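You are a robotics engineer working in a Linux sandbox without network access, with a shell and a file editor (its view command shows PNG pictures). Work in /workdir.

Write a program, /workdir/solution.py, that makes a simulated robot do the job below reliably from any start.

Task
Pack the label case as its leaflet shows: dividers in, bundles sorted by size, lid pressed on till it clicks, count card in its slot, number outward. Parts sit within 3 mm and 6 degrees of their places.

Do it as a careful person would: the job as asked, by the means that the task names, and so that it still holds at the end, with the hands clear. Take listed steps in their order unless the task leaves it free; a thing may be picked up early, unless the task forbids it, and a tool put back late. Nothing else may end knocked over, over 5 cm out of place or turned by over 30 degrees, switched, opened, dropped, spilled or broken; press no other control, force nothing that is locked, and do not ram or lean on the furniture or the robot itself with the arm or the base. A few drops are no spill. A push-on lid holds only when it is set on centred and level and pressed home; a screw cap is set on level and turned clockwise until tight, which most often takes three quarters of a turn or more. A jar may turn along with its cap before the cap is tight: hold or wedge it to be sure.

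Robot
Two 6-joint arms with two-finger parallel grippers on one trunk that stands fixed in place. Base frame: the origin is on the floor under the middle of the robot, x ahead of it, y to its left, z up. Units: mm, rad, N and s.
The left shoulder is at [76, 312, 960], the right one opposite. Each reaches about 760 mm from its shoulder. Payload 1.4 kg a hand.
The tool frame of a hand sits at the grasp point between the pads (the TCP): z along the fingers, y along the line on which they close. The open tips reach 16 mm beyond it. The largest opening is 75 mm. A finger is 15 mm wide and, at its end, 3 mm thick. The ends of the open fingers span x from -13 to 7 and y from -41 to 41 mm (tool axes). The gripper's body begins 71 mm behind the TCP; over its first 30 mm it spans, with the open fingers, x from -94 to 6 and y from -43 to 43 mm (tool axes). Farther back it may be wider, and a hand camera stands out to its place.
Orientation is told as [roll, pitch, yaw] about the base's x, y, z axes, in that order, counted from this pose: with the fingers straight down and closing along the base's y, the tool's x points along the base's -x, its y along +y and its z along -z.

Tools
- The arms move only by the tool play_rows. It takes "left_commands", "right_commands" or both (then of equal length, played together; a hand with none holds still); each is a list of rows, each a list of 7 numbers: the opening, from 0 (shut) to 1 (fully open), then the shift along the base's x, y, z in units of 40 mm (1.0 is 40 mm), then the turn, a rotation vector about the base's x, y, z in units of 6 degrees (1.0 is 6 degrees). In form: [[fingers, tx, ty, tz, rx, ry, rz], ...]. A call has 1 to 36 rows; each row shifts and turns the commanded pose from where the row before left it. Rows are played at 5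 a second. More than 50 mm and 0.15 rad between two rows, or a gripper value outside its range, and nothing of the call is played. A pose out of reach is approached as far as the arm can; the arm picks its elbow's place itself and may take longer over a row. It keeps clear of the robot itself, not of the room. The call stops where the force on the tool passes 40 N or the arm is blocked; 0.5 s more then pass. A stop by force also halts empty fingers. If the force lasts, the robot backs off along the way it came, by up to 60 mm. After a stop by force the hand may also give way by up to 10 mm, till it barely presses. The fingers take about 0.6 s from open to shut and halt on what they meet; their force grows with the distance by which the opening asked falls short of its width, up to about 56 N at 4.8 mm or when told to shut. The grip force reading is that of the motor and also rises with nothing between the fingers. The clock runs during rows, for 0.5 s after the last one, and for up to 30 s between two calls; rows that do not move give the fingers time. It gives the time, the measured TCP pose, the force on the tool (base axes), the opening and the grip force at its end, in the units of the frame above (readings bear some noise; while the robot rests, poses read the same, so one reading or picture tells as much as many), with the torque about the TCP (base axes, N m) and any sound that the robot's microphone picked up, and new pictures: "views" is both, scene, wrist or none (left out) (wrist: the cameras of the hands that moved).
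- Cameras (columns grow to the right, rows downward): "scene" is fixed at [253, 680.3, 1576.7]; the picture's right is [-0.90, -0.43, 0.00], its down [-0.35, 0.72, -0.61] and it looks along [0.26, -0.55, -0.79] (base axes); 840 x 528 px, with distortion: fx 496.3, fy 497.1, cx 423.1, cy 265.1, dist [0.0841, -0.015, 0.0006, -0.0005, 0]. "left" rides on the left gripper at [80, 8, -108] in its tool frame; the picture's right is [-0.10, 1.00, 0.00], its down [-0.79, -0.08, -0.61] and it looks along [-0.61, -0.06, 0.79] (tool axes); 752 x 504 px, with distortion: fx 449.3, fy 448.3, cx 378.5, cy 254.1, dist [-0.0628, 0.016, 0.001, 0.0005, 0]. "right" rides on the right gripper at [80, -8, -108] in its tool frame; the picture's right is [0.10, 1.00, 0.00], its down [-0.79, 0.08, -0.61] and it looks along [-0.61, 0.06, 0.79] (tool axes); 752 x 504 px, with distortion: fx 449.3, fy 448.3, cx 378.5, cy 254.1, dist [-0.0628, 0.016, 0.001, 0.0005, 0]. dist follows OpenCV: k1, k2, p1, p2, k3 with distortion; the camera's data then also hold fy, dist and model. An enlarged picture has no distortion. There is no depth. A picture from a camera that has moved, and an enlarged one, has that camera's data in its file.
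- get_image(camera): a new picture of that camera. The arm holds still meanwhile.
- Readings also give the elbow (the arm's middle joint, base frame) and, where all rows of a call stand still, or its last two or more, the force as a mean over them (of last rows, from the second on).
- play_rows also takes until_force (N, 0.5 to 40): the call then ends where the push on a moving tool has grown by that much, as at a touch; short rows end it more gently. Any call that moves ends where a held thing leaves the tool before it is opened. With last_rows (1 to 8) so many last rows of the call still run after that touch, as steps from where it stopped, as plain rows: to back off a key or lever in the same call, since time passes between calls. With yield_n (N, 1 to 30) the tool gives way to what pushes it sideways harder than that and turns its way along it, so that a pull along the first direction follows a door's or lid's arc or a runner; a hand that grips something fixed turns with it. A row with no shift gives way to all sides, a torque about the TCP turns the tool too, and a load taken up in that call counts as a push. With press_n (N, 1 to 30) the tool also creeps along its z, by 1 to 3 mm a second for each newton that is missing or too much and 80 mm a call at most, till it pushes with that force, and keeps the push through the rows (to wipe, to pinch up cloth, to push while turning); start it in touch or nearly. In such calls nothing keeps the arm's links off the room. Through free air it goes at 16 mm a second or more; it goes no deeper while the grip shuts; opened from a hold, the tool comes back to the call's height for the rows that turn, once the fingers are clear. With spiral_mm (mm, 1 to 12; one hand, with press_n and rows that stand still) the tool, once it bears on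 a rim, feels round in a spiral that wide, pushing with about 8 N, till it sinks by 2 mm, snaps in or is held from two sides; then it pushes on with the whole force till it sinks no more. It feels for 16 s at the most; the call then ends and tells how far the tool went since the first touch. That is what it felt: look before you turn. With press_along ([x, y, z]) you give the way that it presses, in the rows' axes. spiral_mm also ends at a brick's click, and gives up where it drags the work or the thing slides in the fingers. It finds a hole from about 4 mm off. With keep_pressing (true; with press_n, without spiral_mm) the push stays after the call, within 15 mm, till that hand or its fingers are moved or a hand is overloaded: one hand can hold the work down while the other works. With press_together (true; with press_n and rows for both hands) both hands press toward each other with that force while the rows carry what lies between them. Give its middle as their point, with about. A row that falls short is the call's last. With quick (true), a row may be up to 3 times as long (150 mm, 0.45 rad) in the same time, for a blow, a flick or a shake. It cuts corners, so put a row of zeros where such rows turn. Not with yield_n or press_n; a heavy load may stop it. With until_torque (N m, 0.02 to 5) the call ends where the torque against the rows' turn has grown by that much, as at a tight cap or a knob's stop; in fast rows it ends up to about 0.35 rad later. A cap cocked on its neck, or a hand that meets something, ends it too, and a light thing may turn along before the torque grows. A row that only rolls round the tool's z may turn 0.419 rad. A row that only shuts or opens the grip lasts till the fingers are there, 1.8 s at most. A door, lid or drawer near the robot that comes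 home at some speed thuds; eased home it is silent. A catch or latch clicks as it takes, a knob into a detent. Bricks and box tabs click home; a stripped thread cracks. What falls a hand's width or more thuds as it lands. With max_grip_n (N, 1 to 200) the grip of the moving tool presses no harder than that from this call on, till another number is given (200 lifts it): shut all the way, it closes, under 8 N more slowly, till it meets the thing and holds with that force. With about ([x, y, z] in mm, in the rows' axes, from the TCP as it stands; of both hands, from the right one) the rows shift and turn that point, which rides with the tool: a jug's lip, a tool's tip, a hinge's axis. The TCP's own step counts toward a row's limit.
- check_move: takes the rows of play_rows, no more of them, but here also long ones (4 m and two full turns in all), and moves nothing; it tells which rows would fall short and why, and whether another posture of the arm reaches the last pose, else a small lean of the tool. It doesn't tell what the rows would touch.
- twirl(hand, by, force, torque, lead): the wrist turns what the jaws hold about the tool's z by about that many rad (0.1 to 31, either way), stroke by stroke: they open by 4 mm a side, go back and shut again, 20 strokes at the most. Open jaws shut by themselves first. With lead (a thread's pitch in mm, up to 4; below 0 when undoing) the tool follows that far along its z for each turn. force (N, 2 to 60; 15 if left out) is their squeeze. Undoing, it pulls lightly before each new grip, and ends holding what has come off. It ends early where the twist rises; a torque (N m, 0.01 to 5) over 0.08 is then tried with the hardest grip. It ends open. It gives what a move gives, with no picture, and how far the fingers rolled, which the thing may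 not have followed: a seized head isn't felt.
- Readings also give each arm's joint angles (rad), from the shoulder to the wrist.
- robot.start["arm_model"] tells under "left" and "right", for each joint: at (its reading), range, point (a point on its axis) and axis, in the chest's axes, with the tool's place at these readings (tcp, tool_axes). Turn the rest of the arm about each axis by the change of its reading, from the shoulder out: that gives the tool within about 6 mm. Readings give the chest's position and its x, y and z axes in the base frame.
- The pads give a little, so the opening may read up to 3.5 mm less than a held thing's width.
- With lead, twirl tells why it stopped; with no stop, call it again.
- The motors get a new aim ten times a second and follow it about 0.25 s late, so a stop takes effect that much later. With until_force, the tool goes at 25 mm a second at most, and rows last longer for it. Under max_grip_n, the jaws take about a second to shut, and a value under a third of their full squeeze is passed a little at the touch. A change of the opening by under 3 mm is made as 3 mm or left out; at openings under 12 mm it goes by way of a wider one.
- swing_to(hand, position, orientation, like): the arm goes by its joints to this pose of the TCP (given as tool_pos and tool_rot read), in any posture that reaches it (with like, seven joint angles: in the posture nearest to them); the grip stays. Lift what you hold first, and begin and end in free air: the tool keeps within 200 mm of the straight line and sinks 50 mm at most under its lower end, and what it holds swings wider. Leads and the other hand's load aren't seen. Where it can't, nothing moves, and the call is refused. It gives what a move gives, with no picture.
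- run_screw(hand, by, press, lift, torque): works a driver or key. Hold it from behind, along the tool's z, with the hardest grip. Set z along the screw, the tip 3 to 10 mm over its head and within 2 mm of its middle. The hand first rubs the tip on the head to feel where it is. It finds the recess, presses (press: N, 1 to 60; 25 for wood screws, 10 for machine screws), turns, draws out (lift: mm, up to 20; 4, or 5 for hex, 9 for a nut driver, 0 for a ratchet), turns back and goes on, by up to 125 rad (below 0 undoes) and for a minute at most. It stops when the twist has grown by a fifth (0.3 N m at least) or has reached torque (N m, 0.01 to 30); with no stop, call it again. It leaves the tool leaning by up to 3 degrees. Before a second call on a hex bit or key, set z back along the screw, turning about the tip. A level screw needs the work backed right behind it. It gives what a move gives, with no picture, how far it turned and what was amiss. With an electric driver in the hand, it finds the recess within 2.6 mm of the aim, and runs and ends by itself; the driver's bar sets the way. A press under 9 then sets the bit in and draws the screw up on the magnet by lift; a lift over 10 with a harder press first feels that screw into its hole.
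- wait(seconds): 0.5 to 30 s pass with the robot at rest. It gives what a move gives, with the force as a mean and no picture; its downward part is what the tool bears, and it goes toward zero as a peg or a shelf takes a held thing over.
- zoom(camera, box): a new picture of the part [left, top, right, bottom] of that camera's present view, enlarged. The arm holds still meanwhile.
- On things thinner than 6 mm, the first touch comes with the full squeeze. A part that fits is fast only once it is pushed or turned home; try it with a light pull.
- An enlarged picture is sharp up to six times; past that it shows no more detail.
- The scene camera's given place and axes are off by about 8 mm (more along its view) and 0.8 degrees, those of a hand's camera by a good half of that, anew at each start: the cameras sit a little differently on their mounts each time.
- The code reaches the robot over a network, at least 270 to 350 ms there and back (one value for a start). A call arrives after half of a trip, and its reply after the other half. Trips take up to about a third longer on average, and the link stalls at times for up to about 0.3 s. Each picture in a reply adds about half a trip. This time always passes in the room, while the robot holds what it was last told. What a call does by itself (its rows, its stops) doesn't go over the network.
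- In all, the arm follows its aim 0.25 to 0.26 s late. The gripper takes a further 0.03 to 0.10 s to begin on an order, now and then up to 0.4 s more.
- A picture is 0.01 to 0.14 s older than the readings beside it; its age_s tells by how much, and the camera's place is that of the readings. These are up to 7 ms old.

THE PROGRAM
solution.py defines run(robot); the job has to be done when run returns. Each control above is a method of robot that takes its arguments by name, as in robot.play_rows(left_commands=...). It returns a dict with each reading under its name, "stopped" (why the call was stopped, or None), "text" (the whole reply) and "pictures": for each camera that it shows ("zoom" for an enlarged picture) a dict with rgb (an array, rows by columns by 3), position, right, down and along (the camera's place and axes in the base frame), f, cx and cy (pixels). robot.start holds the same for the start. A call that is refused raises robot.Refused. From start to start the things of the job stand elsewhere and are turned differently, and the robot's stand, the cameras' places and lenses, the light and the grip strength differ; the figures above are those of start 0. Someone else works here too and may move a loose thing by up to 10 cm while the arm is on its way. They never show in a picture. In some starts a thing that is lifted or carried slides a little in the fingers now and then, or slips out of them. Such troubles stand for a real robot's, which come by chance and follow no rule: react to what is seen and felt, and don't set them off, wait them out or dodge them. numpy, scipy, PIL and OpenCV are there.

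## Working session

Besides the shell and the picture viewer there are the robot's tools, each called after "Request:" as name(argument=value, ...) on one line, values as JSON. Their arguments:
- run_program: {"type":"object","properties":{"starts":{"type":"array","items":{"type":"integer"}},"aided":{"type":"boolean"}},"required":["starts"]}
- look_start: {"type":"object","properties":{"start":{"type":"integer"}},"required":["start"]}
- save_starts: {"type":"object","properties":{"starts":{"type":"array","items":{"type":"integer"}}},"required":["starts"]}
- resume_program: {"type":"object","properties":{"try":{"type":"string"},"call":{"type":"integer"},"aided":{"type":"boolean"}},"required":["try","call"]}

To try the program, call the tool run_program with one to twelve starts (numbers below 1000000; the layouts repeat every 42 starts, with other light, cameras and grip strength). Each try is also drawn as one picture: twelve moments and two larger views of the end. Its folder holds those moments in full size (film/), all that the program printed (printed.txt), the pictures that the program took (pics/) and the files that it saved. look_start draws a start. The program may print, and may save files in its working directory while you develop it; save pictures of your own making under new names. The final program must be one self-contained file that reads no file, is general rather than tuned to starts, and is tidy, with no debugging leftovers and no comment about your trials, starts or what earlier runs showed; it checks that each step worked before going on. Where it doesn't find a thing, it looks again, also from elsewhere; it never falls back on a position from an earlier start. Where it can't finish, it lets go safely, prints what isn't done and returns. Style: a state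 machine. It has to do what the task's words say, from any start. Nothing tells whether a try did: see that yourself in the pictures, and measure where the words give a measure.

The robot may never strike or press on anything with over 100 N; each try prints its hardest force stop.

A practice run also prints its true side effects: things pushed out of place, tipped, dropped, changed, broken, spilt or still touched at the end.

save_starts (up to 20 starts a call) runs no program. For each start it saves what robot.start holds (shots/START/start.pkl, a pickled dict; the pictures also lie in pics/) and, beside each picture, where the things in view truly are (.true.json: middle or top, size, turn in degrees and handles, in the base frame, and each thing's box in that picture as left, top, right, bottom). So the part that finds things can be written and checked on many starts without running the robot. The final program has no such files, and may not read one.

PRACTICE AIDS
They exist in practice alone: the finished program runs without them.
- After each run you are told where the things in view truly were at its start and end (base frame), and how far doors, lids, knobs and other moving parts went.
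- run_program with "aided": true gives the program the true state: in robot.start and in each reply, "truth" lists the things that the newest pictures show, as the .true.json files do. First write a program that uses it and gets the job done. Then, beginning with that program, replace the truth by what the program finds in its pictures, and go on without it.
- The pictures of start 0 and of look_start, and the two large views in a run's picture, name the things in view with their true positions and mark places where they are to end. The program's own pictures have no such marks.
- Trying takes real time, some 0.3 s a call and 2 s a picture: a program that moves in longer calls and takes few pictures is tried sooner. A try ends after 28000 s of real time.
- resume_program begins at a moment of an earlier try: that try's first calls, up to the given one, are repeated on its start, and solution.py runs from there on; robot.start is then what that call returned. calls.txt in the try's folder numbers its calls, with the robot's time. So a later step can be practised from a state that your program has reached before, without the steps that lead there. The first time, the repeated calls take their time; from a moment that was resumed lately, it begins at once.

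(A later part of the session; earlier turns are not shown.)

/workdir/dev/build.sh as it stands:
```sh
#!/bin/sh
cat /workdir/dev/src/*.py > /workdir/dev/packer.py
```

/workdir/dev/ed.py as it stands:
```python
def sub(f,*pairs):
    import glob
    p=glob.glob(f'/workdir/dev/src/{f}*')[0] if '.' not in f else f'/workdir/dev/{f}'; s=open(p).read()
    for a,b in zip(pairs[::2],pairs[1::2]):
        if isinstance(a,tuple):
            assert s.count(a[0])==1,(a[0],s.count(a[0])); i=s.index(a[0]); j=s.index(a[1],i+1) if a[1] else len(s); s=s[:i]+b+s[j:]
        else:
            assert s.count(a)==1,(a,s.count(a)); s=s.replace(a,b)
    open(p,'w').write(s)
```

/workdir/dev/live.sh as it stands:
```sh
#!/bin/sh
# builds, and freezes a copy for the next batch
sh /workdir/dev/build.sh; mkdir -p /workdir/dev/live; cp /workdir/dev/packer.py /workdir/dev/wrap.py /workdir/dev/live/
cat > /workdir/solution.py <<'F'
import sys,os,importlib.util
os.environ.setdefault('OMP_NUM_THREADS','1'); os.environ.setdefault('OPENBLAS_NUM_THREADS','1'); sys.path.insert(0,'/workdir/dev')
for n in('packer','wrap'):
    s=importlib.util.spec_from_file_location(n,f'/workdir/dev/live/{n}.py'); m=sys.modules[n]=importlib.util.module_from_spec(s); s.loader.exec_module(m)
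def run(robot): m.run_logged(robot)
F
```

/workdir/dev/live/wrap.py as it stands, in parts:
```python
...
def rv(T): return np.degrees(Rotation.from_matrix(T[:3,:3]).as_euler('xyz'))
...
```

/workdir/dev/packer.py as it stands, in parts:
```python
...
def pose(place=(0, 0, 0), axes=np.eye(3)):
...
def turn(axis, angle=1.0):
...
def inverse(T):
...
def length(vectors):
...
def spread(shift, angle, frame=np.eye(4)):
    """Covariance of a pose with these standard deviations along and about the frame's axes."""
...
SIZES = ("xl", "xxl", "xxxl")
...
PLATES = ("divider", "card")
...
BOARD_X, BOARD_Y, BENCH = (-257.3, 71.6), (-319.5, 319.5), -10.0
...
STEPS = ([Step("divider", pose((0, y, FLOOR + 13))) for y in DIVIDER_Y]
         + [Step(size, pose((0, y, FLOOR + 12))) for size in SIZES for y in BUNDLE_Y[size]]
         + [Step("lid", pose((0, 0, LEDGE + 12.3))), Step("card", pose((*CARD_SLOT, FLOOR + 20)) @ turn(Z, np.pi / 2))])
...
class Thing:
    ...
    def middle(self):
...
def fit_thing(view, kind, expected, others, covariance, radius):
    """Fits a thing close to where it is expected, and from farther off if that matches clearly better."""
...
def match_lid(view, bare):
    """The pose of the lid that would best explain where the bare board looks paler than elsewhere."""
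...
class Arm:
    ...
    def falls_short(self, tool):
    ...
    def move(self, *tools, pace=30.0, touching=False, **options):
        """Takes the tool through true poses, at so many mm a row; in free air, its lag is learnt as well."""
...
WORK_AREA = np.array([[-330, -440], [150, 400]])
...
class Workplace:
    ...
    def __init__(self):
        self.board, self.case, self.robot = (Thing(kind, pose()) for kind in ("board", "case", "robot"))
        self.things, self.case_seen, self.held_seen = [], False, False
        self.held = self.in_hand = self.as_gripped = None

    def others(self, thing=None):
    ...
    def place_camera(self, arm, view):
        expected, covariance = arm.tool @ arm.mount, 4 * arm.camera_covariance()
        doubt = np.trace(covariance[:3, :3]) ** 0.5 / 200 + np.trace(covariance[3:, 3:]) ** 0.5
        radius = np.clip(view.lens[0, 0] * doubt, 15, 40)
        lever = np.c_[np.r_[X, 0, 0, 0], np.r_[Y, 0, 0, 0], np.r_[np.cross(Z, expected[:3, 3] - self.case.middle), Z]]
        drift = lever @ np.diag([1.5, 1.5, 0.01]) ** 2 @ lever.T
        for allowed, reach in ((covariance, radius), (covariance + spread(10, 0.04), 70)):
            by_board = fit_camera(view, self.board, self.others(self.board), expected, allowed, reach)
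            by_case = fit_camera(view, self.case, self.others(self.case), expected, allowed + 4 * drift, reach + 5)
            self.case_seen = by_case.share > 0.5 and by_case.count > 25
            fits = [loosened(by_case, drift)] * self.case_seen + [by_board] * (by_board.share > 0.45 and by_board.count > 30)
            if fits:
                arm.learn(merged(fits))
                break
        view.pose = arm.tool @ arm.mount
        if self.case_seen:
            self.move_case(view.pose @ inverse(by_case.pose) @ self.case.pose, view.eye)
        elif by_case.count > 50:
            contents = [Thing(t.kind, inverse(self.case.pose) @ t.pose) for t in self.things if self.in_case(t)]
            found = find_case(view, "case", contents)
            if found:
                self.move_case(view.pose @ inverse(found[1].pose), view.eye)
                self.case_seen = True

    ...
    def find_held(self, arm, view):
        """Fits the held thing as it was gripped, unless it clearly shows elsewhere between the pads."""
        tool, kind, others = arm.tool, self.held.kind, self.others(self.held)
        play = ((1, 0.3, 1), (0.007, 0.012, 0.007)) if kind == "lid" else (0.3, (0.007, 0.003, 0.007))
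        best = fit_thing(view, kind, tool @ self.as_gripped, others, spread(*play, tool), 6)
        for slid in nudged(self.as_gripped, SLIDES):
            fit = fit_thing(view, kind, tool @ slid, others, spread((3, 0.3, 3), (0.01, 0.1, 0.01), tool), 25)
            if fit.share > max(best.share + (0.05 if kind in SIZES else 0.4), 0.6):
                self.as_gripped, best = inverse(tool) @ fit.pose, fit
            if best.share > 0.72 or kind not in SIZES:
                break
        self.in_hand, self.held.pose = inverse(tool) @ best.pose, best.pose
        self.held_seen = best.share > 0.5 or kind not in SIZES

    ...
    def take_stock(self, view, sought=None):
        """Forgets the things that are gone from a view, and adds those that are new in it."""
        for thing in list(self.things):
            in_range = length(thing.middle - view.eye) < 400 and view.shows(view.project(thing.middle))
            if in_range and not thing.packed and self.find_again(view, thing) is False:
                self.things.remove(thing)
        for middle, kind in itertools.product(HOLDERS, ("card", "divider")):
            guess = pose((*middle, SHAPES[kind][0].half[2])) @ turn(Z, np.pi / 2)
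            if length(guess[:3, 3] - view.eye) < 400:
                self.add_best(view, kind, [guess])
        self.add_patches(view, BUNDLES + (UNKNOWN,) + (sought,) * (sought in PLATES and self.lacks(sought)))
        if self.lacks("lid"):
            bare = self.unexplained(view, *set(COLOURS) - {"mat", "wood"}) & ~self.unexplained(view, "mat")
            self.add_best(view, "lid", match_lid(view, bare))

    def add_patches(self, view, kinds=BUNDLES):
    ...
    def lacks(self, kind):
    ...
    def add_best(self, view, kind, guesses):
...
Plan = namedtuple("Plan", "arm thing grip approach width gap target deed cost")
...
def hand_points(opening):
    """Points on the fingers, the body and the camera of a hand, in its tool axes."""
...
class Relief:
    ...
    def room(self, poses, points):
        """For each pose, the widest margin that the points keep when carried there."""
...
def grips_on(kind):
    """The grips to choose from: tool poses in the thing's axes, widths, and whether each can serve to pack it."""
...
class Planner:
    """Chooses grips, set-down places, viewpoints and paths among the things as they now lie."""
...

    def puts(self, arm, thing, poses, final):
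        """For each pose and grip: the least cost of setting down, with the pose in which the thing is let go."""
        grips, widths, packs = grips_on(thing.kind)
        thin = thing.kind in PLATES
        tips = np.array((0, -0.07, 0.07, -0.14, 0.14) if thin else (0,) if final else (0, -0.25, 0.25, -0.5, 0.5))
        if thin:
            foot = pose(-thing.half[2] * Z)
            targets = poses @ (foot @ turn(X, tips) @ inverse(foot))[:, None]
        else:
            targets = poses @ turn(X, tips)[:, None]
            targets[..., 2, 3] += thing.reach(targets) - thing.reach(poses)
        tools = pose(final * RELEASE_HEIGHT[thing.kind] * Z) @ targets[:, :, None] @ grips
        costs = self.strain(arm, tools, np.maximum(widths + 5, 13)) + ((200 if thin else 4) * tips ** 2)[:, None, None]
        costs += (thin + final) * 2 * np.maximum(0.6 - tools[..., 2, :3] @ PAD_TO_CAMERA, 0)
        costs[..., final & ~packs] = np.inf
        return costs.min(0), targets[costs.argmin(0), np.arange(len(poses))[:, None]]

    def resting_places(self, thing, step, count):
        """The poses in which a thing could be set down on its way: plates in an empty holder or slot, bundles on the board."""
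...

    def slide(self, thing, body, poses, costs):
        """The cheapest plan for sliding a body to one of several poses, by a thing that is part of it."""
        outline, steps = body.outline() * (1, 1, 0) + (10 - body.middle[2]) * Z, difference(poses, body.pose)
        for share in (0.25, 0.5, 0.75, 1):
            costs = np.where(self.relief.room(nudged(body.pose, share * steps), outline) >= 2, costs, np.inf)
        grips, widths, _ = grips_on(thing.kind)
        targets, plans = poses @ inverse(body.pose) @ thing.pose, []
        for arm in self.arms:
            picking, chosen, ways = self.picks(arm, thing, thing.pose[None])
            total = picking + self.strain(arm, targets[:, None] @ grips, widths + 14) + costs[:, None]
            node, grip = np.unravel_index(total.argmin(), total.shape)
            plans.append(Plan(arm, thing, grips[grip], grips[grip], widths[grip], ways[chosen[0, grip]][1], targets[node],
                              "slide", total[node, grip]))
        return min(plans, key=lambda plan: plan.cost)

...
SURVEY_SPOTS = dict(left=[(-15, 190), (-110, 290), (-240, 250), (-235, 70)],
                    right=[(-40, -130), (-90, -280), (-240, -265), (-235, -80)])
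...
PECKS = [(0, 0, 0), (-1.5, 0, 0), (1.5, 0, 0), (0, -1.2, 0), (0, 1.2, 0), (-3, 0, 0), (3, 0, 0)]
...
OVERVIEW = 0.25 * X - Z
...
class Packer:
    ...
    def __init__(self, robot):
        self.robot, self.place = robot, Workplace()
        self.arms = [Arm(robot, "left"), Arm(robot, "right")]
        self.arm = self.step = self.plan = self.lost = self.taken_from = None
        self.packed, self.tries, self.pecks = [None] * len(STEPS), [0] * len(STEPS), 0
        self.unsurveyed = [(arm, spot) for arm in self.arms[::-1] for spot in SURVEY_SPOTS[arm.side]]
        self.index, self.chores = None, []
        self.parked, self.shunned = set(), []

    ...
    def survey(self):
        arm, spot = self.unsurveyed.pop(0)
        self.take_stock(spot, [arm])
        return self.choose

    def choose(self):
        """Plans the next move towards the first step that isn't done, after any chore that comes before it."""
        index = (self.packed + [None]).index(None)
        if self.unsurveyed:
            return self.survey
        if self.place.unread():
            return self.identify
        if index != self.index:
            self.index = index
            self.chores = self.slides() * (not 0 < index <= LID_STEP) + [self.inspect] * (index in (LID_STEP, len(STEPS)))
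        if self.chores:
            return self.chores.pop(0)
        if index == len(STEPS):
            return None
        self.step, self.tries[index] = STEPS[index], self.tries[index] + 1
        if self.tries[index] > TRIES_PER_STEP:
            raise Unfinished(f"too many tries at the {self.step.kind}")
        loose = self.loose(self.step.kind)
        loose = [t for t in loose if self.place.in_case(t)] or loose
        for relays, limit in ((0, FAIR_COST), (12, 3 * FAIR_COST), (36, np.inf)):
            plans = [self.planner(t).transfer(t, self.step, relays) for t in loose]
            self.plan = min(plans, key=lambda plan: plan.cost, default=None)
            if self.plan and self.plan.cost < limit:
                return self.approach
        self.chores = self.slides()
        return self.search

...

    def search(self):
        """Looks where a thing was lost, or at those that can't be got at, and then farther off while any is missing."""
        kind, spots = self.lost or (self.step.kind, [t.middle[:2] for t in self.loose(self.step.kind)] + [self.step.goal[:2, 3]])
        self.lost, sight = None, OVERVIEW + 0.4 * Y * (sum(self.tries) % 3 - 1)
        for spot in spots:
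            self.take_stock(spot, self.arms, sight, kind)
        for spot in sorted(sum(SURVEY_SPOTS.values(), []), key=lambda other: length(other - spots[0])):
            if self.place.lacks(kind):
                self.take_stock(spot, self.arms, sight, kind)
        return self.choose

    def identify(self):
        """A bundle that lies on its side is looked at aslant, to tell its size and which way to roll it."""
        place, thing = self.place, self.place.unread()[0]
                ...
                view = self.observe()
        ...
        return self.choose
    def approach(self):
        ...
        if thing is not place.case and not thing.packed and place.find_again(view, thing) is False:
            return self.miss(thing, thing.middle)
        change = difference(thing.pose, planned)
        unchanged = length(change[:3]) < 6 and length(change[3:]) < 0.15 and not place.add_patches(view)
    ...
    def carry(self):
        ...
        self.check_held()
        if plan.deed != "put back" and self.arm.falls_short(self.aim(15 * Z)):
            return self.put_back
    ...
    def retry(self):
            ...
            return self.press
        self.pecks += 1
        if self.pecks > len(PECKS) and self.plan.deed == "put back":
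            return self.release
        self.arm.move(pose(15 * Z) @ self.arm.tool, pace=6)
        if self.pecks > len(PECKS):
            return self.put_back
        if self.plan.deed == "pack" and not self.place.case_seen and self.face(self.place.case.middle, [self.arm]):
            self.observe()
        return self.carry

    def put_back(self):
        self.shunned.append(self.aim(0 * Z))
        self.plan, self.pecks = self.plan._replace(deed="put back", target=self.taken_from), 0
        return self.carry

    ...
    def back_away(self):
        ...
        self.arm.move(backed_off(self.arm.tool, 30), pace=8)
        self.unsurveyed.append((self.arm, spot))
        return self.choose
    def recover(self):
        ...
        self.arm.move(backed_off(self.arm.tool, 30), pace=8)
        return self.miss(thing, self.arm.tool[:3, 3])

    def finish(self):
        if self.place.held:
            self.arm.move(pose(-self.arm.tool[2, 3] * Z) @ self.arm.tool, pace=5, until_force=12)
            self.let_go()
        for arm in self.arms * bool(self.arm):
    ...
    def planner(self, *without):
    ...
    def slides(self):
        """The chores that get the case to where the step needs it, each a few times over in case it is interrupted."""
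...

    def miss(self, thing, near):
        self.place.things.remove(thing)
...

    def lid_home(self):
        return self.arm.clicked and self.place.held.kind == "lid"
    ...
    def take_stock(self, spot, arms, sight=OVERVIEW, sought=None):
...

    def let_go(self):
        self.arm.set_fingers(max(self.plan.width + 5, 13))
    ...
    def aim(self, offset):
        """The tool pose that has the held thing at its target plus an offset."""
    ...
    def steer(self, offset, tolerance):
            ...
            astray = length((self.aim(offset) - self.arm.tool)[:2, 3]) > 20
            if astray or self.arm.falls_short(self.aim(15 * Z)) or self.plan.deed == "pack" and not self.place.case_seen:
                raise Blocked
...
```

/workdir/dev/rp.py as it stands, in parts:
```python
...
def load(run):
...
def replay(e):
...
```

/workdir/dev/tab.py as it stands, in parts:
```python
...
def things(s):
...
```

```bash
cd /workdir/dev && python - <<'E'
from ed import sub
sub('50','''        play = ((1, 0.3, 1), (0.007, 0.012, 0.007)) if kind == "lid" else (0.3, (0.007, 0.003, 0.007))
        best = fit_thing(view, kind, tool @ self.as_gripped, others, spread(*play, tool), 6)
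''','''        best = fit_thing(view, kind, tool @ self.as_gripped, others, spread(0.3, (0.007, 0.003, 0.007), tool), 6)
''',
'''        self.things, self.case_seen, self.held_seen = [], False, False
''','''        self.things, self.case_seen, self.held_seen = [], False, False
        self.lost = [(step.kind, step.goal[:2, 3]) for step in dict(zip((step.kind for step in STEPS), STEPS)).values()]
''',
'''            self.case_seen = by_case.share > 0.5 and by_case.count > 25
''','''            self.case_seen = by_case.share > (0.42 if veiled else 0.5) and by_case.count > 25
''',
'''        for allowed, reach in (''','''        veiled = self.held and self.held.kind == "lid"
        for allowed, reach in (''',
'''is False:
                self.things.remove(thing)
''','''is False:
                self.lose(thing, thing.middle)
''',
'''            self.add_best(view, "lid", match_lid(view, bare))
''','''            self.add_best(view, "lid", [where for where in match_lid(view, bare) if where[0, 3] < BOARD_X[1] - 25])

    def lose(self, thing, near):
        self.things.remove(thing)
        self.lost.append((thing.kind, near[:2]))
''')
sub('50','''[(step.kind, step.goal[:2, 3]) for step in dict(zip((step.kind for step in STEPS), STEPS)).values()]''','''[(kind, WORK_AREA.mean(0)) for kind in PLATES + SIZES + ("lid",)]''')
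sub('60','''    def puts(self, arm, thing, poses, final):''','''    def puts(self, arm, thing, poses, final, choice=None):''',
'''        grips, widths, packs = grips_on(thing.kind)
''','''        grips, widths, packs = choice or grips_on(thing.kind)
''',
'''    def slide(self, thing, body''','''    def refuge(self, plan, step, origin):
        """The easiest pose in which to set the held thing down again, if possible where it came from."""
        poses = np.array([origin, *self.resting_places(plan.thing, step, 12)])
        grip = inverse(self.place.in_hand)[None], np.array([plan.width]), np.array([True])
        costs, targets = self.puts(plan.arm, plan.thing, poses, False, grip)
        return targets[np.argmin(costs[:, 0] + length((poses - origin)[:, :3, 3]) / 300), 0]

    def slide(self, thing, body''')
sub('70','''self.arm = self.step = self.plan = self.lost = self.taken_from = None''','''self.arm = self.step = self.plan = self.taken_from = None''',
'''[(arm, spot) for arm in self.arms[::-1]''','''[([arm], spot) for arm in self.arms[::-1]''',
'''        arm, spot = self.unsurveyed.pop(0)
        self.take_stock(spot, [arm])
''','''        arms, spot = self.unsurveyed.pop(0)
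        self.take_stock(spot, arms)
''',
'''            return self.identify
''','''            return self.identify
        if self.place.lost:
            return self.search
''',
'''        self.chores = self.slides()
        return self.search
''','''        self.chores, self.unsurveyed = self.slides(), [(self.arms, t.middle[:2]) for t in loose]
        self.place.lost.append((self.step.kind, self.step.goal[:2, 3]))
        self.tries[index] += 1
        return self.search
''',
('    def search(self)','    def identify'),'''    def search(self):
        """Looks where a thing was lost, and then farther and farther off while it is missing."""
        (kind, last), sight = self.place.lost.pop(), OVERVIEW + 0.4 * Y * (sum(self.tries) % 3 - 1)
        for spot in sorted(sum(SURVEY_SPOTS.values(), [last]), key=lambda other: length(other - last)):
            if self.place.lacks(kind):
                self.take_stock(spot, self.arms, sight, kind)
        return self.choose

''',
'''            return self.miss(thing, thing.middle)
        change =''','''            place.lose(thing, thing.middle)
            return self.search
        change =''',
'''is False:
            return self.miss(thing, thing.middle)
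''','''is False:
            self.place.lose(thing, thing.middle)
            return self.search
''',
'''        return self.miss(thing, self.arm.tool[:3, 3])
''','''        self.place.lose(thing, self.arm.tool[:3, 3])
        return self.search
''',
('    def miss(self','    def lid_home'),'''    def feasible(self):
        """Whether the hand can reach the target and has room there, with the thing lying in it as it does."""
        tool, points = self.aim(15 * Z), hand_points(round(self.plan.width))
        return not self.arm.falls_short(tool) and self.planner().relief.room(tool[None], points)[0] > 0

''',
'''self.unsurveyed.append((self.arm, spot))''','''self.unsurveyed.append(([self.arm], spot))''',
'''        if plan.deed != "put back" and self.arm.falls_short(self.aim(15 * Z)):''','''        if plan.deed != "put back" and not self.feasible():''',
'''            if astray or self.arm.falls_short(self.aim(15 * Z)) or''','''            if astray or not self.feasible() or''',
('        self.pecks += 1\n','        if self.plan.deed == "pack" and not self.place.case_seen and'),'''        self.pecks += 1
        spent = self.pecks > len(PECKS) * (self.plan.deed == "pack" or self.place.held.kind in PLATES)
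        if spent and self.plan.deed == "put back":
            self.touch_down()
            return self.release
        self.arm.move(pose(15 * Z) @ self.arm.tool, pace=6)
        if spent:
            return self.put_back
''',
'''        self.plan, self.pecks = self.plan._replace(deed="put back", target=self.taken_from), 0
''','''        target = self.planner().refuge(self.plan, self.step, self.taken_from)
        self.plan, self.pecks = self.plan._replace(deed="put back", target=target), 0
''',
'''            self.arm.move(pose(-self.arm.tool[2, 3] * Z) @ self.arm.tool, pace=5, until_force=12)
''','''            self.touch_down()
''',
'''    def let_go(self):''','''    def touch_down(self):
        self.arm.move(pose((BENCH - self.arm.tool[2, 3]) * Z) @ self.arm.tool, pace=5, until_force=12)

    def let_go(self):''')
E
sh build.sh; cat > q.py <<'E'
from rp import *
L=load('024_start93'); e=L[81]; w,a,v=replay(e)
t=time.process_time(); P=Planner(w,[a],(w.held,)); print(time.process_time()-t)
plan=Plan(a,w.held,None,None,27.8,7,None,'pack',0); T=P.refuge(plan,STEPS[8],pose((-225,175,12))@turn(Z,.12)); print(T[:3,3],rv(T),time.process_time()-t)
E
python q.py; ls /workdir/runs | grep 022; cat /workdir/runs/022_start4/solution.py | tail -40
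```

```text
0.020565662999999956
[-210.   99.   12.] [ 0.  0. 40.] 0.05079361800000004
022_start10
022_start13
022_start16
022_start22
022_start23
022_start26
022_start4
022_start7
import sys,os,importlib.util
os.environ.setdefault('OMP_NUM_THREADS','1'); os.environ.setdefault('OPENBLAS_NUM_THREADS','1'); sys.path.insert(0,'/workdir/dev')
for n in('packer','wrap'):
    s=importlib.util.spec_from_file_location(n,f'/workdir/dev/live/{n}.py'); m=sys.modules[n]=importlib.util.module_from_spec(s); s.loader.exec_module(m)
def run(robot): m.run_logged(robot)
from packer import *
def main(P):
    rng=np.random.default_rng(int(abs(P.robot.start['left_tool_pos'][0])*10))
    P.locate(); arm=P.arms[0]
    for spot in ((-15,190),(-110,290),(-130,30)): P.take_stock(spot,[arm])
    for k in (0,1,12):
        P.step=STEPS[k]; P.index=k
        plans=[Planner(P.place,[arm],[t]).transfer(t,P.step,0) for t in P.loose(P.step.kind) if t.middle[1]>240]
        P.plan=min(plans,key=lambda p:p.cost)
        if not np.isfinite(P.plan.cost): continue
        P.approach(); P.grasp()
        path=P.planner().path(arm,P.aim(32*Z)); n=rng.integers(2,len(path)-1)
        play=arm.play
        def dropping(steps,**o):
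            rows=np.c_[np.zeros(len(steps)),steps/np.repeat([40,np.radians(6)],3)]; rows[-2:,0]=.15
            arm.note(P.robot.play_rows(left_commands=rows.tolist())); arm.command=arm.reading
        arm.play=dropping; arm.move(*path[:n+1],pace=32); arm.play=play
        t=P.place.held; P.place.held=None; P.place.things.remove(t); spot=arm.tool[:3,3]*(1,1,0); print('DROP',t.kind,arm.tool[:3,3])
        for sight in (OVERVIEW,OVERVIEW+.4*Y): 
            if P.face(spot,[arm],sight): P.observe()
def run(robot): m.run_logged(robot,main); print(os.getcwd())
```

```bash
cd /workdir/dev && sh live.sh
```

```text
(no output)
```

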